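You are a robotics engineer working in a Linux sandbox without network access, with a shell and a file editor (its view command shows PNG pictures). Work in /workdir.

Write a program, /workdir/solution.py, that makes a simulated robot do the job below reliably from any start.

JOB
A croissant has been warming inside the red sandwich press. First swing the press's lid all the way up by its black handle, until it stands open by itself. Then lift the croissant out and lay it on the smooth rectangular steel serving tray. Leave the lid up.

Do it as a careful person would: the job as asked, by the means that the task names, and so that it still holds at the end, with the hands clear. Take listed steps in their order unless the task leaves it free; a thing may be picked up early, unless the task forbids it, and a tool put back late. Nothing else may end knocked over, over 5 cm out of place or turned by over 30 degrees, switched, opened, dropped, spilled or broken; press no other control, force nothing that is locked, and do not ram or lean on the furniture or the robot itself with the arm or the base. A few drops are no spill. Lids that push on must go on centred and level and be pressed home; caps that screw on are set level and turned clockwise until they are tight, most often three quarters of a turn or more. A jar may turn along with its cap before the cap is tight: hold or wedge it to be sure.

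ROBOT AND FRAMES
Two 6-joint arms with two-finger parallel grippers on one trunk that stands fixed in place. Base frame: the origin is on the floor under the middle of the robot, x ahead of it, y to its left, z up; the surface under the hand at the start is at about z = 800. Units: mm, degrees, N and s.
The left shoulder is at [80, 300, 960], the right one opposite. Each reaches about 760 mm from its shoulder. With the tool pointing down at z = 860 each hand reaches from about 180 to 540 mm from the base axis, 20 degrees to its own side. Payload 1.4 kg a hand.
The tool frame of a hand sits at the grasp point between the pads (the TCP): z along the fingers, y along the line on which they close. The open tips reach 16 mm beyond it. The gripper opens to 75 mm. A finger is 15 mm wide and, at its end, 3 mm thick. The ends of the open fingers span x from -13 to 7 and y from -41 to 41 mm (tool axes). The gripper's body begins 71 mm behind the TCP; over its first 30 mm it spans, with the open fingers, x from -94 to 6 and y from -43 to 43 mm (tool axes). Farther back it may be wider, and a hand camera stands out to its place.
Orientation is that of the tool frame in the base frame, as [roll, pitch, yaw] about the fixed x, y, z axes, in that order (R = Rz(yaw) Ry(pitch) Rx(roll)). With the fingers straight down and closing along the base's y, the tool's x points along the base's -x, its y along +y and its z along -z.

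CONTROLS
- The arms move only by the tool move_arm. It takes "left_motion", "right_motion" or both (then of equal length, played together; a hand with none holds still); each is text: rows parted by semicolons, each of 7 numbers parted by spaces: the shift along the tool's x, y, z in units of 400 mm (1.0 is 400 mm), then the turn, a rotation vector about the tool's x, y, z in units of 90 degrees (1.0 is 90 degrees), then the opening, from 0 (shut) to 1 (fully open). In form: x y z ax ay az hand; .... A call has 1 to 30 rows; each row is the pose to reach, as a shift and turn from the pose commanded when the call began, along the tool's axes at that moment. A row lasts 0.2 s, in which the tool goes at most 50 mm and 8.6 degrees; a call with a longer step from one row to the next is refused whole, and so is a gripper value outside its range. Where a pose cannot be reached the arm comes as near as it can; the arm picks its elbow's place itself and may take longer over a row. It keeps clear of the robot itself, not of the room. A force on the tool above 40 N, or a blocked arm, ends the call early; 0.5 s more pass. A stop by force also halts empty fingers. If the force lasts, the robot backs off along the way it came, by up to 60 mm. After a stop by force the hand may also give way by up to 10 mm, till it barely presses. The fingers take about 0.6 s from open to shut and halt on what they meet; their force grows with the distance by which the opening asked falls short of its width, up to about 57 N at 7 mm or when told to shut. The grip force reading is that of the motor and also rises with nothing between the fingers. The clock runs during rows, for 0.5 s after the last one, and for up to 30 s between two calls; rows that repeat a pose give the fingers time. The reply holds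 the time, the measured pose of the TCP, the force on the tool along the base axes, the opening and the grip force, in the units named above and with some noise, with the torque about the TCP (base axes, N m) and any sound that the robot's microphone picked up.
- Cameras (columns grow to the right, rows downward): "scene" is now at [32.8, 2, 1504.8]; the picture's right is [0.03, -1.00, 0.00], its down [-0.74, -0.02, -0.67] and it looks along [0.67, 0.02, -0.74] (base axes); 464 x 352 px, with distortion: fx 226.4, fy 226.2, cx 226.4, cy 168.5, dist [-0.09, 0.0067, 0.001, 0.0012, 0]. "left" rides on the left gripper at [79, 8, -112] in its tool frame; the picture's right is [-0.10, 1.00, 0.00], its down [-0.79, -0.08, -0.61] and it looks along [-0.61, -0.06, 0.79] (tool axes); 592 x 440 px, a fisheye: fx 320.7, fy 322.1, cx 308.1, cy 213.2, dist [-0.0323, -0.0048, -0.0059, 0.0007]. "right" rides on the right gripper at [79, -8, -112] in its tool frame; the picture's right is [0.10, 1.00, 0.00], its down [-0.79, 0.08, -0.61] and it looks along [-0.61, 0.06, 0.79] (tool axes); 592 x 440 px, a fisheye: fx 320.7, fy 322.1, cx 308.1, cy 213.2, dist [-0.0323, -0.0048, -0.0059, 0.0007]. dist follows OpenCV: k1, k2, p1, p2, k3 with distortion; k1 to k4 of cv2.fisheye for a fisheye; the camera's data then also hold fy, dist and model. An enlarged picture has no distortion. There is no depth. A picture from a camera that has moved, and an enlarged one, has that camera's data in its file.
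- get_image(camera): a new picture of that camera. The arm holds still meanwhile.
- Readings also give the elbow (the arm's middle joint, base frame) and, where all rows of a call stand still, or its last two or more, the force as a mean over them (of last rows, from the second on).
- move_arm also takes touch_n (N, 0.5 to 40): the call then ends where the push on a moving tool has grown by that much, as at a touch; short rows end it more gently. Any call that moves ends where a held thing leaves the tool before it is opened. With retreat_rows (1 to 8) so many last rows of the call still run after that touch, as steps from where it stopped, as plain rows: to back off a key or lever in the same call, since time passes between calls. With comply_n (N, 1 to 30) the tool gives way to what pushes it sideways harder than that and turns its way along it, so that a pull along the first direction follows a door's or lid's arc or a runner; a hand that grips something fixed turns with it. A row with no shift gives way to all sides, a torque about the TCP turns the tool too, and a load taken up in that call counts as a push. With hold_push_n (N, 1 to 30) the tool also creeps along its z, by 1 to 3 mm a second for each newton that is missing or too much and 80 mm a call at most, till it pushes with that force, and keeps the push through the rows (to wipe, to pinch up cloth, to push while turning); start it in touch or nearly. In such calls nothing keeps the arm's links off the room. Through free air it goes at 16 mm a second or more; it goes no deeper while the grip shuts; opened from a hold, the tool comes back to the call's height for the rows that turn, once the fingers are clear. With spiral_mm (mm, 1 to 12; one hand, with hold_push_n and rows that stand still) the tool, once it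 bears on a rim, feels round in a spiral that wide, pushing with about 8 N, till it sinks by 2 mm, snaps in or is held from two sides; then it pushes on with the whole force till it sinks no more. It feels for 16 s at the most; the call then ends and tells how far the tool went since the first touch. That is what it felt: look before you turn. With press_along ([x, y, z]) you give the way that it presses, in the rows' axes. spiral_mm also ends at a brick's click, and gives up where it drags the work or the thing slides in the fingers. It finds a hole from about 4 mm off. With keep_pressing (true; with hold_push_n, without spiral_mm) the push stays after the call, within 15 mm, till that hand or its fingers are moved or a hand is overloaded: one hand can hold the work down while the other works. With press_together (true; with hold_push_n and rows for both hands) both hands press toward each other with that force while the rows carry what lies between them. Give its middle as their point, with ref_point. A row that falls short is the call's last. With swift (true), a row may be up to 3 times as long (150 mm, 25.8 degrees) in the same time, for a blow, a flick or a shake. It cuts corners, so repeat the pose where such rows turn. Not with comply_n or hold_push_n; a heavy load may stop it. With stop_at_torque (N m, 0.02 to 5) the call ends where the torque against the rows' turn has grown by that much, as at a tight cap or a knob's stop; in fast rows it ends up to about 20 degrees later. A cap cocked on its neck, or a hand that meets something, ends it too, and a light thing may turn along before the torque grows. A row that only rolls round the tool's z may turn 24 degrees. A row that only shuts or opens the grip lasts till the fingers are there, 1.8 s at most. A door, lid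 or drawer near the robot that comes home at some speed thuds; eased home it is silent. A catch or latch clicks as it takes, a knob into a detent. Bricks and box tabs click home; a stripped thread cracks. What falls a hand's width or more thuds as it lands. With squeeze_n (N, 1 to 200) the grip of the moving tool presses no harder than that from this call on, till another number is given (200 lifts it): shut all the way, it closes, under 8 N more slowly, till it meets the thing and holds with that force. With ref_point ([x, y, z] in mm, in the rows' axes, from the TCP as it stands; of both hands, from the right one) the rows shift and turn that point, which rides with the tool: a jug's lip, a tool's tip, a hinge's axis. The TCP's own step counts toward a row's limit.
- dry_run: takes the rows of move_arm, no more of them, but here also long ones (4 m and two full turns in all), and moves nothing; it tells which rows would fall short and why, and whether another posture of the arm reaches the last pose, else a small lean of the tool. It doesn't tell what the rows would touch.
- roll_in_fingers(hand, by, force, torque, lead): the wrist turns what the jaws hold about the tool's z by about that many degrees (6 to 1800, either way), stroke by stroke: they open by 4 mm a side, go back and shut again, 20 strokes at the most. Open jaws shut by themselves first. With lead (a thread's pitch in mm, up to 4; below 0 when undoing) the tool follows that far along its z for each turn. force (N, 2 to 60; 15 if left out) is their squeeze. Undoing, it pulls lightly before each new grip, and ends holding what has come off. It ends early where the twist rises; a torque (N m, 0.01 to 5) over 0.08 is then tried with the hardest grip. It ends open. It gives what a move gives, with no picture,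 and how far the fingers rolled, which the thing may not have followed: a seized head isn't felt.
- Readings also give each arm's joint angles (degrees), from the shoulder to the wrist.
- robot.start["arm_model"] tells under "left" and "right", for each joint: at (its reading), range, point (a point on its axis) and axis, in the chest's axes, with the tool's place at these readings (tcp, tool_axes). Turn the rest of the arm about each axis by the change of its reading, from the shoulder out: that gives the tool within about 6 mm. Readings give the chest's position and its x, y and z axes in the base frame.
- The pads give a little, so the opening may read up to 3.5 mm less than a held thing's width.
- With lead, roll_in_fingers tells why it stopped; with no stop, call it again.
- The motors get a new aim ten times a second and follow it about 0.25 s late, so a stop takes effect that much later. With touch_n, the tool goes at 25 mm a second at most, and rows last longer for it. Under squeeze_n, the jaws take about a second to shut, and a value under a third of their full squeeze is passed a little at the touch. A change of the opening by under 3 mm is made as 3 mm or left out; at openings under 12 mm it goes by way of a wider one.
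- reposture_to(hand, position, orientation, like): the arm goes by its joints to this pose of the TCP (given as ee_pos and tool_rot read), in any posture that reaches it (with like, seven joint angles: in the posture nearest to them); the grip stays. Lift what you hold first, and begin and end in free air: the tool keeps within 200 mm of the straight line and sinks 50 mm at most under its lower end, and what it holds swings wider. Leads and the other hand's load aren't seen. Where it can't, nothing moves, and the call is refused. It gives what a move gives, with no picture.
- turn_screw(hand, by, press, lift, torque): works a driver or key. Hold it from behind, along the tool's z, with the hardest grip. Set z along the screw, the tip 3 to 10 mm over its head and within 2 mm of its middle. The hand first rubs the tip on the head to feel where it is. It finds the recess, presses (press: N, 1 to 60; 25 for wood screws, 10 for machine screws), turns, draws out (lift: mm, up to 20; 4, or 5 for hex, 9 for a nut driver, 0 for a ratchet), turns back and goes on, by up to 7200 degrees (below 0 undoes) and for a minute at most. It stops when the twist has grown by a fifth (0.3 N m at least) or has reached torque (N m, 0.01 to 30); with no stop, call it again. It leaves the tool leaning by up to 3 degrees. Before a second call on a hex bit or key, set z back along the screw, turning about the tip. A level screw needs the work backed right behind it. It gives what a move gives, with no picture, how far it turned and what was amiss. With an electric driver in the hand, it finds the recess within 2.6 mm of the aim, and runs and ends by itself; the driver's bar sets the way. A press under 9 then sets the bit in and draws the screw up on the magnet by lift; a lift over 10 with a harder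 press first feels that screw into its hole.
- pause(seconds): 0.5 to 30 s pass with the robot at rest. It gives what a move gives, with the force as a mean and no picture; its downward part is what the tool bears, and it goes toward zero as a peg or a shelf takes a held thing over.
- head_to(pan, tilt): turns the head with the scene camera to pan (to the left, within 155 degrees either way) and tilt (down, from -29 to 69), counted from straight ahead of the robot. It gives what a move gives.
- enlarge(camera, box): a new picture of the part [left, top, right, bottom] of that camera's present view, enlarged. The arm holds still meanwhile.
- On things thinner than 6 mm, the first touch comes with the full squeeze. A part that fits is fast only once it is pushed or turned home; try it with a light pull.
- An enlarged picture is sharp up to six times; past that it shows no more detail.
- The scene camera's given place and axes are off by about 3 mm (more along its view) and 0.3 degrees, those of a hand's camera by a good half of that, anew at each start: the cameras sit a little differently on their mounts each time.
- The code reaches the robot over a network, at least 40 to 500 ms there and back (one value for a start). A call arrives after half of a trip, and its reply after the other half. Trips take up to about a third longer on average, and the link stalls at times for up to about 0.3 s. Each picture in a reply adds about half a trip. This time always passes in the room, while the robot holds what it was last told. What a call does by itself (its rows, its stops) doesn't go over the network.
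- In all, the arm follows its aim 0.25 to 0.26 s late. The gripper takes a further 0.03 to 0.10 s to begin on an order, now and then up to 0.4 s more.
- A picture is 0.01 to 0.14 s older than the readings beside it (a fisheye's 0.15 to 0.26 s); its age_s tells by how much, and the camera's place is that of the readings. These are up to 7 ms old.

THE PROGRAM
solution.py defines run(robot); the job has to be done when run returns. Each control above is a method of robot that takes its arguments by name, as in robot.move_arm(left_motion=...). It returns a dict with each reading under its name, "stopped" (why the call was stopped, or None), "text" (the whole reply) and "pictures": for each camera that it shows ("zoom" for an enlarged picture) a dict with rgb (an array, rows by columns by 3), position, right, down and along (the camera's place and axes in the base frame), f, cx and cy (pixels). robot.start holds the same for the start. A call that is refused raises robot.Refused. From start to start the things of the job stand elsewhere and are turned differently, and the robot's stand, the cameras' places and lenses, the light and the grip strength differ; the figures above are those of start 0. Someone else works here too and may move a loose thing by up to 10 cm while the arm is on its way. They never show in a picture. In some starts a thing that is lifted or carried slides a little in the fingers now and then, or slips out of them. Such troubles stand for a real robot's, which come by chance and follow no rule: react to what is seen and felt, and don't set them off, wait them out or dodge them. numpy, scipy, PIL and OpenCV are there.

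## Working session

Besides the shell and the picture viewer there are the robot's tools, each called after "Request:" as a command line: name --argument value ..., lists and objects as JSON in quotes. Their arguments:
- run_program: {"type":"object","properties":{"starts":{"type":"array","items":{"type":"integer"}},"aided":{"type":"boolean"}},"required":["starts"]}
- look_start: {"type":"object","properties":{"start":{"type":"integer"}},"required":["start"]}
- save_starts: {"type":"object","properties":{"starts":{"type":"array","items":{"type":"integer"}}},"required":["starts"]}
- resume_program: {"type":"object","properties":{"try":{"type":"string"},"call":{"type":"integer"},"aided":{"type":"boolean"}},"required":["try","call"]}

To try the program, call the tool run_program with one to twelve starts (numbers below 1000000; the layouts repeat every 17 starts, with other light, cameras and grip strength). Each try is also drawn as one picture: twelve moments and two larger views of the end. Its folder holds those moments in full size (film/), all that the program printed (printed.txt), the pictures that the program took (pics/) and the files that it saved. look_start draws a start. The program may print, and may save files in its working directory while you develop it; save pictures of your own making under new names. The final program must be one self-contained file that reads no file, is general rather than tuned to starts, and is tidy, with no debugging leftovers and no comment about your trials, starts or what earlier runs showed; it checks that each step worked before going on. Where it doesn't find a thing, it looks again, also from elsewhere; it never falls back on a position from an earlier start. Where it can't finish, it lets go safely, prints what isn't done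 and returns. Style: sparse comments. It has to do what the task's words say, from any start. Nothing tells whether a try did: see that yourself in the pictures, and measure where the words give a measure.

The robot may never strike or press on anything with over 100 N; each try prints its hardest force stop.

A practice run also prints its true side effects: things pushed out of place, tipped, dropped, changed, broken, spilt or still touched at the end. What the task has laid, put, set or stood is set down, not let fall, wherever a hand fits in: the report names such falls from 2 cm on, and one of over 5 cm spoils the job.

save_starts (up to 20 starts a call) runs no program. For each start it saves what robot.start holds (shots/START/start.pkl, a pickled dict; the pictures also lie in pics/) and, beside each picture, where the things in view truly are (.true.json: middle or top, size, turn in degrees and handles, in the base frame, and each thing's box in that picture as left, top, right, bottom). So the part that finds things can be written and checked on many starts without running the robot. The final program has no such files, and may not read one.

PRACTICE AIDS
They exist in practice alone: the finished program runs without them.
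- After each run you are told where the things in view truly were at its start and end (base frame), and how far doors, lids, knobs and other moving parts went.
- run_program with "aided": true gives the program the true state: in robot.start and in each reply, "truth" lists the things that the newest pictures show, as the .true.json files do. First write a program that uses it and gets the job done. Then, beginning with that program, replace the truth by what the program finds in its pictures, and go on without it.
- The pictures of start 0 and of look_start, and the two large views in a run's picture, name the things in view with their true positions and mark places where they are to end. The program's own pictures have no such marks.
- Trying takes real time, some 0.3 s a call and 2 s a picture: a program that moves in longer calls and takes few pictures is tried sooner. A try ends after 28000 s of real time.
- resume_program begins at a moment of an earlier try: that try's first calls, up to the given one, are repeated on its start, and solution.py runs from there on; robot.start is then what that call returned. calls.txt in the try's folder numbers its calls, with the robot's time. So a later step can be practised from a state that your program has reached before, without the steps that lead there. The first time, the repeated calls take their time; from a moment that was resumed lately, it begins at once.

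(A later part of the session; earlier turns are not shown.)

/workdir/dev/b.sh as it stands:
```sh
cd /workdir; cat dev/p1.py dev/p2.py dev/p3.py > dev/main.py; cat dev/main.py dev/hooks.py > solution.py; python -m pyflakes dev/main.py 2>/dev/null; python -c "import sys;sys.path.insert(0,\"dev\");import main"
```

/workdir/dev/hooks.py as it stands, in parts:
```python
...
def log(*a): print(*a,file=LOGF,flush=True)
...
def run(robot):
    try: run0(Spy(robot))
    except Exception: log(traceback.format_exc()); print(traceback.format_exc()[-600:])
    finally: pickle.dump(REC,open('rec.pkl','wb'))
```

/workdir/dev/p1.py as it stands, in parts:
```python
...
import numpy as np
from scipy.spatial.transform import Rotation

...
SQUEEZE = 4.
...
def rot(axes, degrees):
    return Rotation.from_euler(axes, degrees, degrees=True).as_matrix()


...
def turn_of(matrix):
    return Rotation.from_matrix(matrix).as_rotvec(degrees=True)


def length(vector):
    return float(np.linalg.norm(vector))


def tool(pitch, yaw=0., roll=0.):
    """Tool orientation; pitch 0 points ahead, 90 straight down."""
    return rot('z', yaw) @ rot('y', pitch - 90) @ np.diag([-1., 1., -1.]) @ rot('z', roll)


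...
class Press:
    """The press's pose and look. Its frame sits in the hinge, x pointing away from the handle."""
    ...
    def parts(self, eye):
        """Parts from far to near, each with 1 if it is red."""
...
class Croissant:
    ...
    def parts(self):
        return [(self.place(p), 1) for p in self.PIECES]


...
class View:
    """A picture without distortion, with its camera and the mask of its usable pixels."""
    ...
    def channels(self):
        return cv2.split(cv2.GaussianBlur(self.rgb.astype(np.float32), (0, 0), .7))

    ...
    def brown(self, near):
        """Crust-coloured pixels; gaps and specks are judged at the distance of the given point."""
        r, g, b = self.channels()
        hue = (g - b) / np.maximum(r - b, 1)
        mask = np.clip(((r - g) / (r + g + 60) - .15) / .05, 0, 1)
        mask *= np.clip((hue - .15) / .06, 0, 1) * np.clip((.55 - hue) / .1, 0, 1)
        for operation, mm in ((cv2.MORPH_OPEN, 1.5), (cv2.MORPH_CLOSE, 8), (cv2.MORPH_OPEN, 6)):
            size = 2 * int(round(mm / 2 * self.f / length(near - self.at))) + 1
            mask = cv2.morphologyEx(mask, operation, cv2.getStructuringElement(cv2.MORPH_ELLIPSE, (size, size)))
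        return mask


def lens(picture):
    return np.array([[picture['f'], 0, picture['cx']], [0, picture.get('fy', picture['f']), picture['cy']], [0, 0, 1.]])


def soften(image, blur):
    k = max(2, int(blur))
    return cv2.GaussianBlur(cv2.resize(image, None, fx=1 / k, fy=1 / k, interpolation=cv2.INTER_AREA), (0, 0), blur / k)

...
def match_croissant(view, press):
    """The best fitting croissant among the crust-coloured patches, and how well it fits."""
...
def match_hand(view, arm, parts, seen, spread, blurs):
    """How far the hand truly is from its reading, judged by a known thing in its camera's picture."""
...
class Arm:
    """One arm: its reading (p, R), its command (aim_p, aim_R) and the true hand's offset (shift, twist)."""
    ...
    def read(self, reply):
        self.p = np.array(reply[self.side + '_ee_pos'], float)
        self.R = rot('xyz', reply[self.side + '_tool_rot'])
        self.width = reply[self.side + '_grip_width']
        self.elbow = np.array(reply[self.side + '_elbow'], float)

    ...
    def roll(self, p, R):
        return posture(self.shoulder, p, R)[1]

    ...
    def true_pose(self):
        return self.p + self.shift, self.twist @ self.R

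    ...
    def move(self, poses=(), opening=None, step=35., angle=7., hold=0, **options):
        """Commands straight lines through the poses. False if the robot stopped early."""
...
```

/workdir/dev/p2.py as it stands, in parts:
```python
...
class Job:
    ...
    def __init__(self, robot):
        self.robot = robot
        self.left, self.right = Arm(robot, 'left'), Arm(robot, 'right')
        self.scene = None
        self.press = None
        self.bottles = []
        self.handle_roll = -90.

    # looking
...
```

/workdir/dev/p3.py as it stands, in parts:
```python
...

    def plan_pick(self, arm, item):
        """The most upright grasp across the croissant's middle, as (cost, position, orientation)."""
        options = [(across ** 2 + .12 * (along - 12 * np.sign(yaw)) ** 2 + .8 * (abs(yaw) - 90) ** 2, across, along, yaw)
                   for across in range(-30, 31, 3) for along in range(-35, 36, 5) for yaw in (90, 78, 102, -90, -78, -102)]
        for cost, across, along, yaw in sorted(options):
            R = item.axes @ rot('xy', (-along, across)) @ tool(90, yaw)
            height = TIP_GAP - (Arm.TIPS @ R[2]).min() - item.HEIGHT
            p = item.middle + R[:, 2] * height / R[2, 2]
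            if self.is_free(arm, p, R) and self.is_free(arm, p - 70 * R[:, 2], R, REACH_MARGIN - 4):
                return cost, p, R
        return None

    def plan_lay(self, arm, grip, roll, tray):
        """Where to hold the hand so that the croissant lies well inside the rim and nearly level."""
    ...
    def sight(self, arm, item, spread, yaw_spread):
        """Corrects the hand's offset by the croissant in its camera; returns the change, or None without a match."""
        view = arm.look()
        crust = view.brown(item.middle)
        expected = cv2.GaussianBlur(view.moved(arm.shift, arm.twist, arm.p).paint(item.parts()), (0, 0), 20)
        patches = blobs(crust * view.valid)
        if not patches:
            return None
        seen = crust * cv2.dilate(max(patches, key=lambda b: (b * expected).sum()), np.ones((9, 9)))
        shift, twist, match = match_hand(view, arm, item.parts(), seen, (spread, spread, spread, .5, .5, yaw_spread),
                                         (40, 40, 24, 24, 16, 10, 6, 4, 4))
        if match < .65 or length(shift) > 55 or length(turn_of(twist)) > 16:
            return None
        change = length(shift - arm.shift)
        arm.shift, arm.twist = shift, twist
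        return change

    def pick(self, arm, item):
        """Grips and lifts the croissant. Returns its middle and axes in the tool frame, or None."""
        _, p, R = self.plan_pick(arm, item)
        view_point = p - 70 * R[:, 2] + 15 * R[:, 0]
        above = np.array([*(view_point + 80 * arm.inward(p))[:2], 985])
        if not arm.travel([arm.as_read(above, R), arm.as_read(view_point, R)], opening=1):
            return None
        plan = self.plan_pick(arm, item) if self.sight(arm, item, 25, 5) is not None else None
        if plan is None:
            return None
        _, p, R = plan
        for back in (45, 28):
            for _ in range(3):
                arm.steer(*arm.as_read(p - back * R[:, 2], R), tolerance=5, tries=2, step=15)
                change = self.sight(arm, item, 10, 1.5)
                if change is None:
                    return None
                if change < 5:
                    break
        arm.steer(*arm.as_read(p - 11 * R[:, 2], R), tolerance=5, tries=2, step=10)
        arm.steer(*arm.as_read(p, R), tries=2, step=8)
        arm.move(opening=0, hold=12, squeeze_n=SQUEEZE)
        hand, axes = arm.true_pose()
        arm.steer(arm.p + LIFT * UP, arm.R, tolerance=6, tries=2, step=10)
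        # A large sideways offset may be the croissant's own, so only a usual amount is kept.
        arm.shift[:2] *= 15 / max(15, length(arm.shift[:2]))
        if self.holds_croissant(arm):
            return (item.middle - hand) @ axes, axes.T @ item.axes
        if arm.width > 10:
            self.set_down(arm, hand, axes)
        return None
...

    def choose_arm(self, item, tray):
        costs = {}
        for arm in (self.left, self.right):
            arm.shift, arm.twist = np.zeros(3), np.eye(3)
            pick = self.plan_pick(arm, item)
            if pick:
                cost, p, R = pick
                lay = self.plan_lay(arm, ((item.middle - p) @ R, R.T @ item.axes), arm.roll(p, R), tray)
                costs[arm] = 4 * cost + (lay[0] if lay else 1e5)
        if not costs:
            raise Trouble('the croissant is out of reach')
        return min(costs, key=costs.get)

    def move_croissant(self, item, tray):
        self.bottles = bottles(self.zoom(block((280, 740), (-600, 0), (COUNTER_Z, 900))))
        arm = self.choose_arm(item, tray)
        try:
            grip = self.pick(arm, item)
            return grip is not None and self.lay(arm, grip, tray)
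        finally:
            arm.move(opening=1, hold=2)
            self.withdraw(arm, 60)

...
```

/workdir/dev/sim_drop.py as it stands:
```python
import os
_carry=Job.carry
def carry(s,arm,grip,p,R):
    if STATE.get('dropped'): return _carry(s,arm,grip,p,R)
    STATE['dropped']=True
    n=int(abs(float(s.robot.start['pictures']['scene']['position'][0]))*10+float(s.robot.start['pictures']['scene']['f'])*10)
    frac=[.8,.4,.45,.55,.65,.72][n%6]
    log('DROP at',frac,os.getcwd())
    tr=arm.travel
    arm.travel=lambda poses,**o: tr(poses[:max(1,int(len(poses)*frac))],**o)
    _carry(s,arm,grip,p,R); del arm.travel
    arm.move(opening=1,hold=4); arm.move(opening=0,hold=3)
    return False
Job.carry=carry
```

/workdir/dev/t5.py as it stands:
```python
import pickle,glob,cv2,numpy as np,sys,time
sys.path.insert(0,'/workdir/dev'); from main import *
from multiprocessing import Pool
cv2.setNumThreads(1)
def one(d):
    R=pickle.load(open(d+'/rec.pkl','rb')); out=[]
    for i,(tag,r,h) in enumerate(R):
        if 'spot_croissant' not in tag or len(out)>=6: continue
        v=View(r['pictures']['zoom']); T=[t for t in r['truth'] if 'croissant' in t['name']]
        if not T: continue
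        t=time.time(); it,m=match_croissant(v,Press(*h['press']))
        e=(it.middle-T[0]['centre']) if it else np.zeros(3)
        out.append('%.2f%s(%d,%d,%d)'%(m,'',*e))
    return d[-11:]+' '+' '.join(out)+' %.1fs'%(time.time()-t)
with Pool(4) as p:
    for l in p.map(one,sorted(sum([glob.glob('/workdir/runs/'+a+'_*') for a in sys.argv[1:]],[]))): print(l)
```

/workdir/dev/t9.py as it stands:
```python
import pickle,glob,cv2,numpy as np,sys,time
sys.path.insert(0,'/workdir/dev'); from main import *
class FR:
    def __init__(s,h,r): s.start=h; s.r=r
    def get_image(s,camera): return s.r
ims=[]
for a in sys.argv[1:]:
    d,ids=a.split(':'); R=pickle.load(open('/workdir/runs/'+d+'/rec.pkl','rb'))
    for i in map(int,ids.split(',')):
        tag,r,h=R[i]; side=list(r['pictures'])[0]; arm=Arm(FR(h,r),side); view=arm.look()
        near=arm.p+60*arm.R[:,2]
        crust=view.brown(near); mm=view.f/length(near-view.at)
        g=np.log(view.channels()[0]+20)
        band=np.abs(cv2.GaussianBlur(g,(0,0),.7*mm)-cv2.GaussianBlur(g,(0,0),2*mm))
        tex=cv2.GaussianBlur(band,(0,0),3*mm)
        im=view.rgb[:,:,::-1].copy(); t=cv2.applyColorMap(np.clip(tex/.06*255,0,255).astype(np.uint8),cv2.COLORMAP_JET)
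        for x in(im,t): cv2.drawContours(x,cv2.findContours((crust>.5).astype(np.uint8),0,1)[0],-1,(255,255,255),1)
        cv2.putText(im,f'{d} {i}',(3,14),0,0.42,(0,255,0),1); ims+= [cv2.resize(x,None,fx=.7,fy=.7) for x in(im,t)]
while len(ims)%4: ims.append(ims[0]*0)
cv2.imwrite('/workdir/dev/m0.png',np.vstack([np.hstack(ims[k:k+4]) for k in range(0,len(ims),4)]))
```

View /workdir/dev/m0.png

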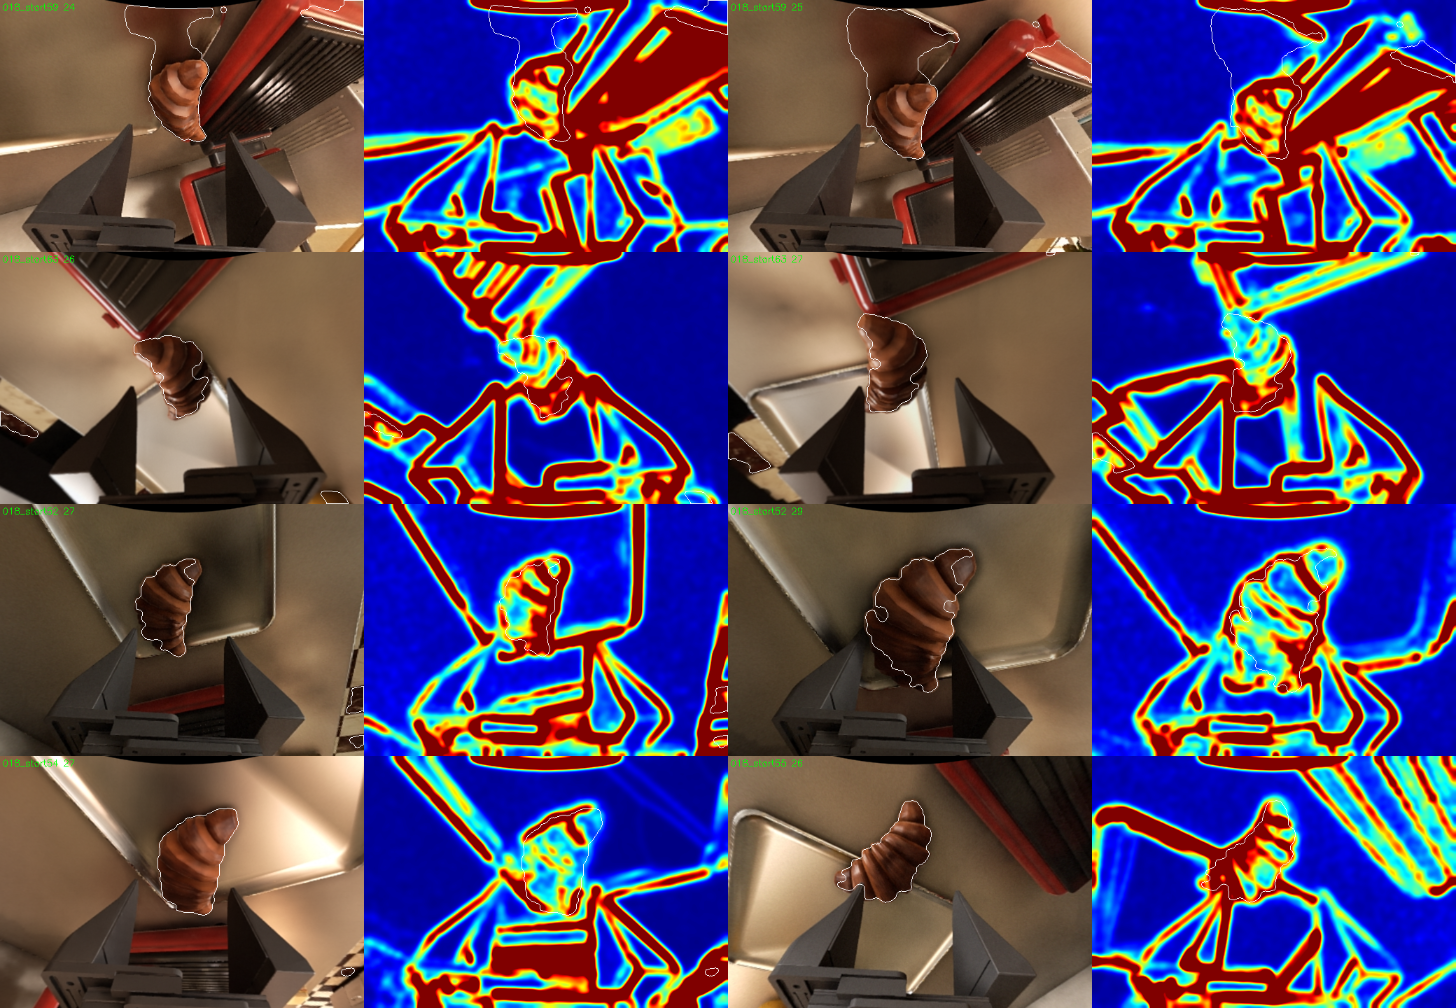

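```bash
cd /workdir; cp -r dev dev_bak3; python dev/t5.py 011 017 018 > /tmp/t5_before.txt; python - <<'EOF'
import re
def sub(f,a,b):
    s=open(f).read(); assert s.count(a)==1,(f,a,s.count(a)); open(f,'w').write(s.replace(a,b))
sub('dev/p1.py','''        """Crust-coloured pixels; gaps and specks are judged at the distance of the given point."""
        r, g, b = self.channels()
''','''        """Crust-coloured pixels with ridges nearby; sizes are judged at the distance of the given point."""
        r, g, b = self.channels()
        scale = self.f / length(near - self.at)
        fine, coarse = (cv2.GaussianBlur(np.log(r + 20), (0, 0), mm * scale) for mm in (.7, 2))
        ridges = cv2.GaussianBlur(np.abs(fine - coarse), (0, 0), 3 * scale)
''')
sub('dev/p1.py','''        mask = np.clip(((r - g) / (r + g + 60) - .15) / .05, 0, 1)
''','''        mask = np.clip(((r - g) / (r + g + 60) - .15) / .05, 0, 1) * np.clip((ridges - .005) / .004, 0, 1)
''')
sub('dev/p1.py','''int(round(mm / 2 * self.f / length(near - self.at))) + 1''','''int(round(mm / 2 * scale)) + 1''')
sub('dev/p3.py','''    def plan_pick(self, arm, item):
        """The most upright grasp across the croissant's middle, as (cost, position, orientation)."""
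        options = [(across ** 2 + .12 * (along - 12 * np.sign(yaw)) ** 2 + .8 * (abs(yaw) - 90) ** 2, across, along, yaw)
                   for across in range(-30, 31, 3) for along in range(-35, 36, 5) for yaw in (90, 78, 102, -90, -78, -102)]
        for cost, across, along, yaw in sorted(options):
            R = item.axes @ rot('xy', (-along, across)) @ tool(90, yaw)
''','''    def plan_pick(self, arm, item, side):
        """The most upright grasp across the croissant's middle with the camera to one side, as (cost, p, R)."""
        options = [(across ** 2 + .12 * (along - 12 * side) ** 2 + .8 * (yaw - 90) ** 2, across, along, yaw)
                   for across in range(-30, 31, 3) for along in range(-35, 36, 5) for yaw in (90, 78, 102)]
        for cost, across, along, yaw in sorted(options):
            R = item.axes @ rot('xy', (-along, across)) @ tool(90, side * yaw)
''')
sub('dev/p3.py','''        shift, twist, match = match_hand(view, arm, item.parts(), seen, (spread, spread, spread, .5, .5, yaw_spread),
                                         (40, 40, 24, 24, 16, 10, 6, 4, 4))
        if match < .65 or length(shift) > 55 or length(turn_of(twist)) > 16:
            return None
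        change = length(shift - arm.shift)
        arm.shift, arm.twist = shift, twist
        return change
''','''        before = arm.shift
        for height_spread in (spread, .05):
            shift, twist, match = match_hand(view, arm, item.parts(), seen, (spread, spread, height_spread, .5, .5, yaw_spread),
                                             (40, 40, 24, 24, 16, 10, 6, 4, 4))
            if -16 < shift[2] < 13:
                break
            # The patch's size gives a height that the hand cannot have, so the height is held.
            arm.shift = np.array([*before[:2], np.clip(shift[2], -12, 6)])
        if match < .6 or length(shift) > 55 or length(turn_of(twist)) > 22:
            return None
        arm.shift, arm.twist = shift, twist
        return length(shift - before)
''')
sub('dev/p3.py','''    def pick(self, arm, item):''','''    def pick(self, arm, item, side):''')
sub('dev/p3.py','''        _, p, R = self.plan_pick(arm, item)
''','''        _, p, R = self.plan_pick(arm, item, side)
''')
sub('dev/p3.py','''plan = self.plan_pick(arm, item) if''','''plan = self.plan_pick(arm, item, side) if''')
sub('dev/p3.py','''        arm.move(opening=0, hold=12, squeeze_n=SQUEEZE)
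''','''        if length(arm.true_pose()[0] - p) > 16:
            return None
        arm.move(opening=0, hold=12, squeeze_n=SQUEEZE)
''')
sub('dev/p3.py','''    def choose_arm(self, item, tray):
        costs = {}
        for arm in (self.left, self.right):
            arm.shift, arm.twist = np.zeros(3), np.eye(3)
            pick = self.plan_pick(arm, item)
            if pick:
                cost, p, R = pick
                lay = self.plan_lay(arm, ((item.middle - p) @ R, R.T @ item.axes), arm.roll(p, R), tray)
                costs[arm] = 4 * cost + (lay[0] if lay else 1e5)
''','''    def choose_grasp(self, item, tray):
        """The best arm and side; those already tried with the croissant at this place count as worse."""
        tried = [grasp for grasp, place in self.tried if length(place - item.middle) < 15]
        costs = {}
        for arm in (self.left, self.right):
            arm.shift, arm.twist = np.zeros(3), np.eye(3)
            for side in (1, -1):
                pick = self.plan_pick(arm, item, side)
                if pick:
                    cost, p, R = pick
                    lay = self.plan_lay(arm, ((item.middle - p) @ R, R.T @ item.axes), arm.roll(p, R), tray)
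                    costs[arm, side] = 4 * cost + (lay[0] if lay else 1e4) + 1200 * tried.count((arm, side)) ** 2
''')
sub('dev/p3.py','''        arm = self.choose_arm(item, tray)
        try:
            grip = self.pick(arm, item)
''','''        arm, side = self.choose_grasp(item, tray)
        self.tried.append(((arm, side), item.middle))
        try:
            grip = self.pick(arm, item, side)
''')
sub('dev/p2.py','''        self.bottles = []
''','''        self.bottles = []
        self.tried = []
''')
EOF
sh dev/b.sh; python dev/t5.py 011 017 018 > /tmp/t5_after.txt; paste -d'\n' /tmp/t5_before.txt /tmp/t5_after.txt | cut -c1-140; cat dev/t7.py | head -30
```

```text
011_start34 0.88(-2,3,-1) 0.95(-3,2,-1) 0.78(-4,1,1) 0.88(-10,2,1) 0.1s
011_start34 0.88(-2,3,-1) 0.95(-3,2,-1) 0.78(-4,1,1) 0.88(-10,2,1) 0.1s
011_start35 0.89(4,0,0) 0.95(4,-1,0) 0.81(3,-1,1) 0.84(-1,0,1) 0.1s
011_start35 0.89(4,0,0) 0.95(4,-1,0) 0.81(3,-1,1) 0.86(-1,0,1) 0.1s
011_start36 0.88(4,3,-1) 0.95(4,2,-1) 0.82(0,1,1) 0.82(-6,4,1) 0.1s
011_start36 0.88(4,3,-1) 0.95(4,2,-1) 0.82(0,1,1) 0.85(-5,4,1) 0.1s
011_start37 0.84(2,-2,0) 0.91(2,-1,0) 0.71(3,-3,1) 0.85(-4,-2,1) 0.1s
011_start37 0.84(2,-2,0) 0.91(2,-1,0) 0.71(3,-3,1) 0.87(-2,-2,1) 0.1s
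011_start38 0.88(5,0,-1) 0.95(4,-1,-1) 0.73(3,0,1) 0.85(0,0,1) 0.1s
011_start38 0.88(5,0,-1) 0.95(4,-1,-1) 0.73(3,0,1) 0.85(0,0,1) 0.1s
011_start40 0.87(3,2,0) 0.93(3,1,0) 0.83(-1,3,1) 0.81(-10,4,1) 0.1s
011_start40 0.87(3,2,0) 0.93(3,1,0) 0.83(-1,3,1) 0.85(-8,4,1) 0.1s
011_start41 0.88(3,-3,-1) 0.95(3,-4,-1) 0.77(3,-5,1) 0.89(0,-4,1) 0.0s
011_start41 0.88(3,-3,-1) 0.95(3,-4,-1) 0.77(3,-5,1) 0.89(0,-4,1) 0.1s
011_start43 0.89(7,5,0) 0.95(6,4,0) 0.81(8,6,2) 0.90(2,5,2) 0.1s
011_start43 0.89(7,5,0) 0.95(6,4,0) 0.81(8,6,2) 0.90(2,5,2) 0.1s
011_start45 0.87(0,3,0) 0.95(0,2,0) 0.77(-1,4,1) 0.86(-8,5,1) 0.2s
011_start45 0.87(0,3,0) 0.95(0,2,0) 0.77(-1,4,1) 0.88(-7,4,1) 0.1s
011_start46 0.89(-2,0,-1) 0.95(-3,0,-1) 0.71(0,6,1) 0.82(-4,5,1) 0.1s
011_start46 0.89(-2,0,-1) 0.95(-3,0,-1) 0.71(-1,6,1) 0.82(-4,5,1) 0.1s
011_start47 0.89(2,3,-1) 0.95(1,1,-1) 0.83(0,1,1) 0.85(-7,2,1) 0.1s
011_start47 0.89(2,3,-1) 0.95(1,1,-1) 0.83(0,1,1) 0.86(-6,2,1) 0.1s
011_start48 0.84(0,0,0) 0.93(0,0,0) 0.73(0,1,1) 0.84(-8,2,1) 0.1s
011_start48 0.84(0,0,0) 0.93(0,0,0) 0.73(0,1,1) 0.85(-7,1,1) 0.1s
017_start51 0.88(5,0,-1) 0.96(4,-1,-1) 0.74(4,3,0) 0.77(4,9,0) 0.76(6,-1,1) 0.88(0,-1,1) 0.1s
017_start51 0.88(5,0,-1) 0.96(4,-1,-1) 0.74(4,3,0) 0.77(4,9,0) 0.76(6,-1,1) 0.89(0,-1,1) 0.1s
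017_start52 0.87(-3,1,0) 0.95(-2,1,0) 0.75(-5,3,1) 0.86(-13,3,1) 0.1s
017_start52 0.87(-3,1,0) 0.95(-2,1,0) 0.75(-5,3,1) 0.88(-11,4,1) 0.1s
017_start53 0.86(3,8,0) 0.92(2,7,0) 0.68(12,14,-10) 0.78(9,10,-10) 0.69(1,8,1) 0.83(-7,12,1) 0.1s
017_start53 0.86(3,8,0) 0.92(2,7,0) 0.68(12,14,-10) 0.78(9,10,-10) 0.69(1,8,1) 0.86(-5,10,1) 0.2s
017_start54 0.88(-3,4,0) 0.95(-3,4,0) 0.77(-5,5,2) 0.86(-13,5,2) 0.1s
017_start54 0.88(-3,4,0) 0.95(-3,4,0) 0.77(-5,5,2) 0.88(-12,5,2) 0.1s
017_start56 0.89(3,-1,-1) 0.95(3,-2,-1) 0.84(4,-2,-3) 0.85(4,-2,-3) 0.86(5,-3,-3) 0.84(4,-2,-3) 0.1s
017_start56 0.89(3,-1,-1) 0.95(3,-2,-1) 0.84(4,-2,-3) 0.85(4,-2,-3) 0.86(5,-3,-3) 0.84(4,-2,-3) 0.1s
017_start58 0.87(1,0,-1) 0.95(1,0,-1) 0.70(8,2,2) 0.76(4,0,2) 0.67(10,0,-2) 0.68(5,0,-2) 0.1s
017_start58 0.87(1,0,-1) 0.95(1,0,-1) 0.56(7,2,2) 0.63(3,0,2) 0.54(9,0,-2) 0.60(5,0,-2) 0.1s
017_start59 0.87(1,3,0) 0.95(1,3,0) 0.66(2,11,-2) 0.71(-11,11,-2) 0.67(-3,3,-3) 0.70(-8,3,-3) 0.1s
017_start59 0.87(1,3,0) 0.95(1,3,0) 0.52(-4,8,-2) 0.54(-7,10,-2) 0.65(-3,3,-3) 0.67(-8,3,-3) 0.1s
017_start63 0.88(0,2,-1) 0.93(1,2,-1) 0.72(9,5,-13) 0.73(9,5,-13) 0.72(9,4,-13) 0.72(10,5,-13) 0.1s
017_start63 0.88(0,2,-1) 0.93(1,2,-1) 0.72(9,5,-13) 0.73(9,5,-13) 0.72(9,4,-13) 0.72(10,5,-13) 0.1s
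018_start52 0.87(-3,1,-1) 0.95(-2,1,-1) 0.75(-3,7,0) 0.84(-9,7,0) 0.72(-5,2,1) 0.84(-12,3,1) 0.1s
018_start52 0.87(-3,1,-1) 0.95(-2,1,-1) 0.75(-3,7,0) 0.84(-9,7,0) 0.72(-5,2,1) 0.88(-11,3,1) 0.1s
018_start54 0.86(-2,5,0) 0.95(-3,4,0) 0.73(-6,8,0) 0.87(-10,3,0) 0.75(-6,5,1) 0.84(-13,4,1) 0.1s
018_start54 0.86(-2,5,0) 0.95(-3,4,0) 0.73(-6,8,0) 0.87(-10,3,0) 0.75(-6,5,1) 0.87(-12,4,1) 0.1s
018_start55 0.80(12,7,-1) 0.94(11,6,-1) 0.70(13,2,-4) 0.86(11,1,-4) 0.70(13,3,-4) 0.86(11,1,-4) 0.1s
018_start55 0.80(12,7,-1) 0.94(11,6,-1) 0.70(13,2,-4) 0.86(11,1,-4) 0.70(13,3,-4) 0.86(11,1,-4) 0.1s
018_start56 0.88(4,-1,-1) 0.95(3,-2,-1) 0.83(5,-1,-5) 0.91(4,-3,-5) 0.80(0,-4,1) 0.92(-1,-4,1) 0.1s
018_start56 0.88(4,-1,-1) 0.95(3,-2,-1) 0.83(5,-1,-5) 0.91(4,-3,-5) 0.80(0,-4,1) 0.92(-1,-4,1) 0.1s
018_start57 0.85(1,3,-1) 0.75(3,-1,-1) 0.85(2,3,-1) 0.91(2,2,-1) 0.77(8,4,2) 0.83(5,5,2) 0.1s
018_start57 0.85(1,3,-1) 0.75(3,-1,-1) 0.85(2,3,-1) 0.91(2,2,-1) 0.66(8,4,2) 0.73(5,5,2) 0.1s
018_start58 0.86(1,0,0) 0.95(1,0,0) 0.74(0,1,1) 0.86(-4,1,1) 0.71(0,1,1) 0.84(-4,0,1) 0.0s
018_start58 0.86(1,0,0) 0.95(1,0,0) 0.74(0,1,1) 0.86(-4,1,1) 0.71(0,1,1) 0.84(-4,0,1) 0.0s
018_start59 0.84(1,4,-1) 0.95(1,3,-1) 0.72(10,10,-13) 0.67(4,8,-13) 0.71(10,10,-13) 0.66(5,8,-13) 0.1s
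018_start59 0.84(1,4,-1) 0.95(1,3,-1) 0.72(10,10,-13) 0.67(4,8,-13) 0.71(10,10,-13) 0.66(5,8,-13) 0.1s
018_start63 0.87(0,2,-1) 0.93(1,2,-1) 0.74(7,7,-12) 0.78(7,2,-12) 0.74(7,7,-12) 0.78(7,2,-12) 0.0s
018_start63 0.87(0,2,-1) 0.93(1,2,-1) 0.74(7,7,-12) 0.78(7,2,-12) 0.74(7,7,-12) 0.78(7,2,-12) 0.1s
import pickle,glob,numpy as np,sys,time
sys.path.insert(0,'/workdir/dev'); from main import *
class Rb: start=pickle.load(open(glob.glob('/workdir/shots/*/start.pkl')[0],'rb'))
J=Job(Rb)
for hx,hy in ((733,140),(733,190),(683,90)):
    J.press=Press(hx,hy,0,100); print('press',hx,hy)
    for dx in (-40,0,40,80):
        row=[]
        for dy in (80,40,0,-40,-80):
            for yaw in (0,):
                it=Croissant(hx-160+dx,hy+dy,873,yaw)
                a=[J.plan_pick(arm,it) for arm in (J.left,J.right)]
                row.append('%5s/%5s'%tuple('-' if x is None else round(x[0]) for x in a))
        print(dx,*row)
J.press=Press(733,140,0,100); it=Croissant(573,140,873,0)
_,p,R=J.plan_pick(J.left,it); grip=((it.middle-p)@R,R.T@it.axes)
for x in (350,450,550,650):
    row=[]
    for y in (-100,-200,-300):
        for yaw in (0,90):
            t=time.time(); o=J.plan_lay(J.left,grip,J.left.roll(p,R),Tray((x,y),yaw)); row.append('%5s'%('-' if o is None else round(o[0])))
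    print(x,*row,'%.1fs'%(time.time()-t))
```

```bash
cd /workdir; python - <<'EOF'
def sub(f,a,b):
    s=open(f).read(); assert s.count(a)==1,(f,a,s.count(a)); open(f,'w').write(s.replace(a,b))
sub('dev/p1.py','''        """Crust-coloured pixels with ridges nearby; sizes are judged at the distance of the given point."""
        r, g, b = self.channels()
        scale = self.f / length(near - self.at)
        fine, coarse = (cv2.GaussianBlur(np.log(r + 20), (0, 0), mm * scale) for mm in (.7, 2))
        ridges = cv2.GaussianBlur(np.abs(fine - coarse), (0, 0), 3 * scale)
''','''        """Crust-coloured pixels; gaps and specks are judged at the distance of the given point."""
        r, g, b = self.channels()
''')
sub('dev/p1.py',''' * np.clip((ridges - .005) / .004, 0, 1)
''','''
''')
sub('dev/p1.py','''int(round(mm / 2 * scale)) + 1''','''int(round(mm / 2 * self.f / length(near - self.at))) + 1''')
sub('dev/p1.py','''        return mask


def lens''','''        return mask

    def ridged(self, near):
        """Pixels with fine structure around them, which reflections in the steel lack."""
        scale = self.f / length(near - self.at)
        fine, coarse = (cv2.GaussianBlur(np.log(self.channels()[0] + 20), (0, 0), mm * scale) for mm in (.7, 2))
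        return np.clip((cv2.GaussianBlur(np.abs(fine - coarse), (0, 0), 3 * scale) - .005) / .004, 0, 1)


def lens''')
sub('dev/p3.py','''        crust = view.brown(item.middle)
''','''        crust = view.brown(item.middle) * view.ridged(item.middle)
''')
EOF
sh dev/b.sh; cat > dev/t10.py <<'EOF'
import pickle,glob,cv2,numpy as np,sys,time
sys.path.insert(0,'/workdir/dev'); import main; from main import *
from multiprocessing import Pool
cv2.setNumThreads(1)
np.set_printoptions(precision=0,suppress=True,linewidth=200)
class FR:
    def __init__(s,h,r): s.start=h; s.r=r
    def get_image(s,camera): return s.r
mh=main.match_hand; L=[]
def spy(*a): r=mh(*a); L.append(r); return r
main.match_hand=spy; ridged=View.ridged
def one(d):
    R=pickle.load(open(d+'/rec.pkl','rb')); out=[]; n=0
    for i,(tag,r,h) in enumerate(R):
        if 'spot_croissant' in tag and i+1<len(R) and 'spot_croissant' not in R[i+1][0]:
            item,m=match_croissant(View(r['pictures']['zoom']),Press(*h['press'])); k=0
        if 'sight' in tag and n<8 and item is not None:
            k+=1
            if k>2 or (item.middle[2]>850)!=(sys.argv[1]=='plate'): continue
            n+=1; side=list(r['pictures'])[0]; o=[]
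            for gate in (0,1):
                View.ridged=ridged if gate else (lambda s,n:1)
                arm=Arm(FR(h,r),side); c=Job.sight(None,arm,item,25,5)
                o.append('%s %.0f %.2f%s'%(L[-1][0],turn_of(L[-1][1])[2],L[-1][2],'X' if c is None else ''))
            out.append(' -> '.join(o))
    return d[-12:]+' '+' | '.join(out[:2 if sys.argv[1]=='plate' else 4]) if out else None
with Pool(4) as p:
    for l in p.map(one,sorted(sum([glob.glob('/workdir/runs/'+a+'_*') for a in sys.argv[2:]],[]))):
        if l: print(l)
EOF
python dev/t10.py plate 011 012 017; echo; python dev/t10.py off 017 018
```

```text
/011_start34 [-7.  4.  6.] -5 0.90 -> [-7.  4.  6.] -5 0.90 | [-10.  -1.   5.] -5 0.88 -> [-10.  -1.   5.] -5 0.88
/011_start35 [-0.  2.  2.] -1 0.93 -> [-0.  2.  2.] -1 0.93 | [-1. -2.  2.] -2 0.92 -> [-1. -2.  2.] -2 0.92
/011_start36 [-2.  2.  3.] -3 0.92 -> [-2.  2.  3.] -3 0.92 | [-3. -1.  2.] -4 0.91 -> [-3. -1.  2.] -4 0.91
/011_start37 [-0. -0. 12.] 0 0.90 -> [-0. -0. 13.] 0 0.90 | [ 0. -1.  8.] 0 0.90 -> [ 0. -1.  8.] 0 0.90
/011_start38 [3. 4. 7.] 1 0.95 -> [3. 4. 7.] 1 0.95 | [3. 2. 7.] 1 0.95 -> [3. 2. 7.] 1 0.95
/011_start40 [4. 1. 6.] -1 0.94 -> [4. 1. 6.] -1 0.94 | [ 3. -0.  6.] -1 0.94 -> [ 3. -0.  6.] -1 0.94
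/011_start41 [ 3. -2. -0.] -1 0.95 -> [ 3. -2. -0.] -1 0.95 | [ 0. -3. -1.] -1 0.95 -> [ 0. -3. -1.] -1 0.95
/011_start43 [1. 6. 1.] -2 0.93 -> [1. 6. 1.] -2 0.93 | [2. 6. 2.] -1 0.92 -> [2. 6. 2.] -1 0.92
/011_start45 [-27.  -7.  -3.] -2 0.91 -> [-27.  -7.  -3.] -2 0.91 | [-23.  -6.  -4.] -2 0.91 -> [-23.  -6.  -4.] -2 0.91
/011_start46 [-11.   1.  -4.] -3 0.95 -> [-11.   1.  -4.] -3 0.95 | [-12.  -2.  -1.] -3 0.95 -> [-12.  -2.  -1.] -3 0.95
/011_start47 [-2.  5.  1.] -2 0.95 -> [-2.  5.  1.] -2 0.95 | [-2.  4.  0.] -2 0.95 -> [-2.  4.  0.] -2 0.95
/011_start48 [-6. -1.  5.] -5 0.89 -> [-6. -1.  5.] -5 0.89 | [-8. -4.  5.] -4 0.88 -> [-8. -4.  5.] -4 0.88
012_start100 [ 4.  3. 10.] 1 0.90 -> [ 4.  3. 10.] 1 0.90 | [ 5.  3. 10.] 1 0.86 -> [ 5.  3. 10.] 1 0.86
012_start101 [ 1.  4. -3.] -1 0.94 -> [ 1.  4. -3.] -1 0.94 | [ 1.  1. -4.] -1 0.94 -> [ 1.  1. -4.] -1 0.94
012_start102 [-5.  5.  0.] -4 0.94 -> [-5.  5.  0.] -4 0.94 | [-8. -0. -1.] -5 0.94 -> [-8. -0. -1.] -5 0.94
012_start103 [-5. -0. -0.] -2 0.92 -> [-5. -0. -0.] -2 0.92 | [-6. -5. -0.] -2 0.92 -> [-6. -5. -0.] -2 0.92
012_start104 [-7.  1.  1.] -2 0.95 -> [-7.  1.  1.] -2 0.95 | [-7. -3.  1.] -2 0.95 -> [-7. -3.  1.] -2 0.95
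012_start105 [-5. -1.  5.] 2 0.95 -> [-5. -1.  5.] 2 0.95 | [-6. -2.  4.] 2 0.95 -> [-6. -2.  4.] 2 0.95
012_start106 [ 6. -0.  8.] -0 0.91 -> [ 6. -0.  8.] -0 0.91 | [ 5. -2.  7.] -1 0.91 -> [ 5. -2.  7.] -1 0.91
012_start107 [ 0. -2. -3.] -7 0.95 -> [ 0. -2. -3.] -7 0.95 | [-0. -7. -5.] -7 0.93 -> [-0. -7. -5.] -7 0.93
012_start108 [ 5. -7.  5.] -1 0.93 -> [ 5. -7.  5.] -1 0.93 | [ 4. -9.  4.] -2 0.92 -> [ 4. -9.  4.] -2 0.92
012_start109 [-6. -2. 10.] -4 0.87 -> [-6. -2. 10.] -4 0.87 | [-6. -4.  8.] -3 0.87 -> [-6. -4.  8.] -3 0.87
012_start110 [-6.  4. -2.] -2 0.95 -> [-6.  4. -2.] -2 0.95 | [-8.  0. -2.] -2 0.95 -> [-8.  0. -2.] -2 0.95
012_start111 [-3.  1. -1.] -2 0.92 -> [-3.  1. -1.] -2 0.92 | [-2. -2.  2.] -2 0.92 -> [-2. -2.  2.] -2 0.92
/017_start51 [1. 0. 5.] -7 0.87 -> [1. 0. 5.] -7 0.87 | [-0. -2.  7.] -6 0.80 -> [-0. -2.  7.] -6 0.80
/017_start52 [-7.  4.  8.] -4 0.85 -> [-7.  4.  8.] -4 0.85 | [-8. -1.  7.] -3 0.83 -> [-8. -1.  7.] -3 0.83
/017_start53 [-2. 10. -0.] -4 0.94 -> [-2. 10. -0.] -4 0.94 | [-3.  5.  2.] -4 0.94 -> [-3.  5.  2.] -4 0.94
/017_start54 [-5.  9.  3.] 2 0.94 -> [-5.  9.  3.] 2 0.94 | [-5.  9.  3.] 1 0.93 -> [-5.  9.  3.] 1 0.93
/017_start56 [-4. -4. -0.] -7 0.95 -> [-4. -4. -0.] -7 0.95 | [-5. -7. -1.] -7 0.94 -> [-5. -7. -1.] -7 0.94
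/017_start58 [-1.  2. -0.] -1 0.95 -> [-1.  2. -0.] -1 0.95 | [-1.  1. -1.] -1 0.95 -> [-1.  1. -1.] -1 0.95
/017_start59 [ 1.  7. -3.] -2 0.94 -> [ 1.  7. -3.] -2 0.94 | [-0.  5. -4.] -3 0.94 -> [-0.  5. -4.] -3 0.94
/017_start63 [-7.  1.  5.] -5 0.89 -> [-7.  1.  5.] -5 0.89 | [-6. -1.  7.] -5 0.89 -> [-6. -1.  7.] -5 0.89

/017_start53 [ 6.  6. -4.] -7 0.81 -> [ 6.  6. -4.] -7 0.81 | [ 9.  5. -2.] -9 0.83 -> [ 9.  5. -2.] -9 0.83
/017_start58 [-15.   6.   6.] 0 0.73 -> [-15.   5.   6.] 0 0.56X | [-13.   0.   6.] -3 0.76 -> [-14.  -0.   6.] -2 0.59X
/017_start59 [12. 11. -9.] 6 0.77 -> [-20.   5.  10.] 0 0.57X | [ 4. 13. -5.] 4 0.77 -> [-14.  10.   9.] -1 0.56X
/018_start52 [-16.   7.   6.] -0 0.76 -> [-16.   7.   6.] -0 0.76 | [-15.   5.   6.] -3 0.72 -> [-15.   5.   6.] -3 0.72
/018_start54 [-14.   6.   8.] -9 0.87 -> [-14.   6.   8.] -9 0.87 | [-12.   1.   9.] -10 0.87 -> [-12.   1.   9.] -10 0.87
/018_start55 [7. 3. 6.] 6 0.85 -> [7. 3. 6.] 6 0.85 | [-5. -1. 12.] 3 0.86 -> [-5. -1. 12.] 3 0.86 | [6. 2. 6.] 5 0.85 -> [6. 2. 6.] 5 0.85 | [-4.  0. 10.] 3 0.87 -> [-4.  0. 10.] 3 0.87
/018_start56 [ -5. -16.   5.] -3 0.89 -> [ -5. -16.   5.] -3 0.89 | [  0. -19.   6.] -4 0.88 -> [  0. -19.   6.] -4 0.88
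/018_start57 [-10.  10.  11.] 2 0.81 -> [-11.  11.  13.] 2 0.65 | [-7.  6.  8.] 2 0.84 -> [-8.  7.  9.] 2 0.69
/018_start58 [-9.  8.  6.] -4 0.86 -> [-9.  8.  6.] -4 0.86 | [-8.  5. 11.] -3 0.87 -> [-8.  5. 11.] -3 0.87
/018_start59 [31. 19.  5.] -9 0.68 -> [10.  8.  4.] -1 0.69 | [47. 39. -5.] -8 0.71X -> [14. 20. -1.] -2 0.70 | [33. 21.  1.] -8 0.67 -> [12.  9.  2.] -1 0.68 | [53. 46. -7.] -8 0.74X -> [16. 21.  0.] -1 0.68
/018_start63 [17. 11.  6.] -11 0.69 -> [17. 11.  6.] -11 0.69 | [ 7. 19.  6.] -5 0.74 -> [ 7. 19.  6.] -5 0.74 | [18. 12.  6.] -11 0.71 -> [18. 12.  6.] -11 0.71 | [15. 16.  6.] -2 0.69 -> [15. 16.  6.] -2 0.69
```

```bash
cd /workdir; for d in 017_start58 017_start59 018_start57; do grep "pick.sight" runs/$d/log.txt | awk '{printf "%s ",$2}'; echo; done; python - <<'EOF'
import subprocess,re
a=[]
for d in ('017_start58','017_start59','018_start57'):
    t=open(f'/workdir/runs/{d}/log.txt').read().split('DROP')[1]
    a.append(d+':'+','.join(re.findall(r'pic (\d+) pick.sight',t)[:2]))
print(a); subprocess.run(['python','/workdir/dev/t9.py',*a])
EOF
```

```text
14 15 16 23 24 25 26 
13 14 15 22 23 24 25 
14 15 16 22 23 24 32 33 34 35 
['017_start58:23,24', '017_start59:22,23', '018_start57:32,33']
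```

View /workdir/dev/m0.png

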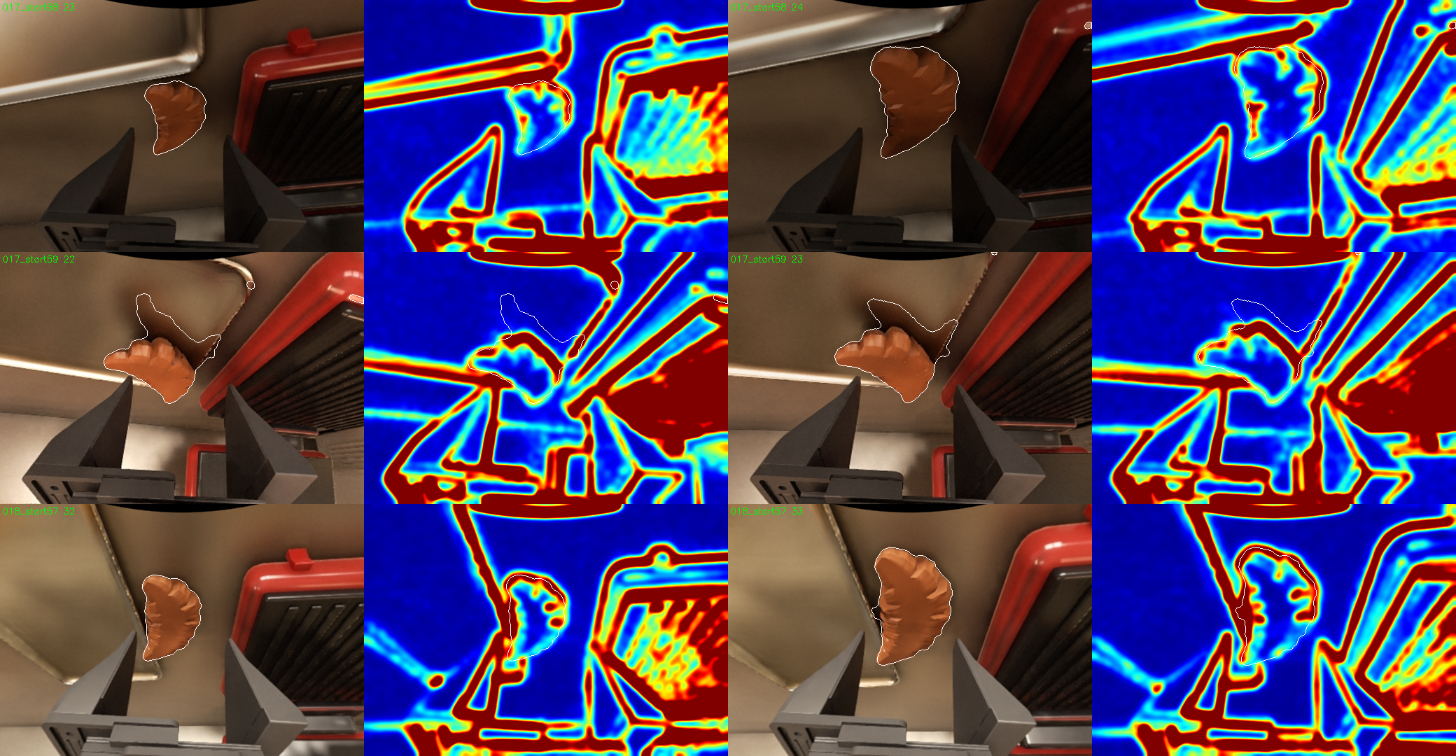

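```bash
cd /workdir; python - <<'EOF'
def sub(f,a,b):
    s=open(f).read(); assert s.count(a)==1,(f,a,s.count(a)); open(f,'w').write(s.replace(a,b))
sub('dev/p1.py','''        return np.clip((cv2.GaussianBlur(np.abs(fine - coarse), (0, 0), 3 * scale) - .005) / .004, 0, 1)
''','''        return cv2.GaussianBlur(np.abs(fine - coarse), (0, 0), 3 * scale) > .01
''')
sub('dev/p1.py','''from scipy.spatial''','''from scipy.ndimage import binary_fill_holes
from scipy.spatial''')
sub('dev/p3.py','''view.brown(item.middle) * view.ridged(item.middle)
''','''view.brown(item.middle)
''')
sub('dev/p3.py','''        before = arm.shift
''','''        if seen.sum() > 1.25 * expected.sum():
            seen = seen * binary_fill_holes((seen > .5) & view.ridged(item.middle))
        before = arm.shift
''')
EOF
sh dev/b.sh; python dev/t10.py plate 011 012 017 | awk '{split($0,a,/ -> | \| /); sub(/^[^ ]* /,"",a[1]); if (a[1]!=a[2] || a[3]!=a[4]) print}'; echo; python dev/t10.py off 017 018
```

```text
/017_start53 [ 6.  6. -4.] -7 0.81 -> [ 6.  6. -4.] -7 0.81 | [ 9.  5. -2.] -9 0.83 -> [ 9.  5. -2.] -9 0.83
/017_start58 [-15.   6.   6.] 0 0.73 -> [-15.   6.   6.] 0 0.73 | [-13.   0.   6.] -3 0.76 -> [-13.   0.   6.] -3 0.76
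/017_start59 [ 8. 10. -7.] 6 0.78 -> [-11.  10.   0.] 0 0.76 | [ 2. 13. -4.] 4 0.77 -> [-8. 15.  1.] -3 0.75
/018_start52 [-16.   7.   6.] -0 0.76 -> [-16.   7.   6.] -0 0.76 | [-15.   5.   6.] -3 0.72 -> [-15.   5.   6.] -3 0.72
/018_start54 [-14.   6.   8.] -9 0.87 -> [-14.   6.   8.] -9 0.87 | [-12.   1.   9.] -10 0.87 -> [-12.   1.   9.] -10 0.87
/018_start55 [7. 3. 6.] 6 0.85 -> [7. 3. 6.] 6 0.85 | [-5. -1. 12.] 3 0.86 -> [-5. -1. 12.] 3 0.86 | [6. 2. 6.] 5 0.85 -> [6. 2. 6.] 5 0.85 | [-4.  0. 10.] 3 0.87 -> [-4.  0. 10.] 3 0.87
/018_start56 [ -5. -16.   5.] -3 0.89 -> [ -5. -16.   5.] -3 0.89 | [  0. -19.   6.] -4 0.88 -> [  0. -19.   6.] -4 0.88
/018_start57 [-10.  10.  11.] 2 0.81 -> [-10.  10.  11.] 2 0.81 | [-7.  6.  8.] 2 0.84 -> [-7.  6.  8.] 2 0.84
/018_start58 [-9.  8.  6.] -4 0.86 -> [-9.  8.  6.] -4 0.86 | [-8.  5. 11.] -3 0.87 -> [-8.  5. 11.] -3 0.87
/018_start59 [27. 18.  6.] -9 0.67 -> [8. 7. 5.] -1 0.69 | [46. 38. -4.] -9 0.70X -> [11. 16.  1.] -1 0.70 | [27. 19.  4.] -10 0.65 -> [10.  7.  3.] 0 0.68 | [52. 45. -7.] -9 0.74X -> [14. 17.  2.] -0 0.68
/018_start63 [17. 11.  6.] -11 0.69 -> [17. 11.  6.] -11 0.69 | [ 7. 19.  6.] -5 0.74 -> [ 7. 19.  6.] -5 0.74 | [18. 12.  6.] -11 0.71 -> [18. 12.  6.] -11 0.71 | [15. 16.  6.] -2 0.69 -> [15. 16.  6.] -2 0.69
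```

```bash
cd /workdir; sh dev/b.sh; cat dev/sim_drop.py >> solution.py; python -c "import solution"; rm -f log.txt
```

```text
(no output)
```

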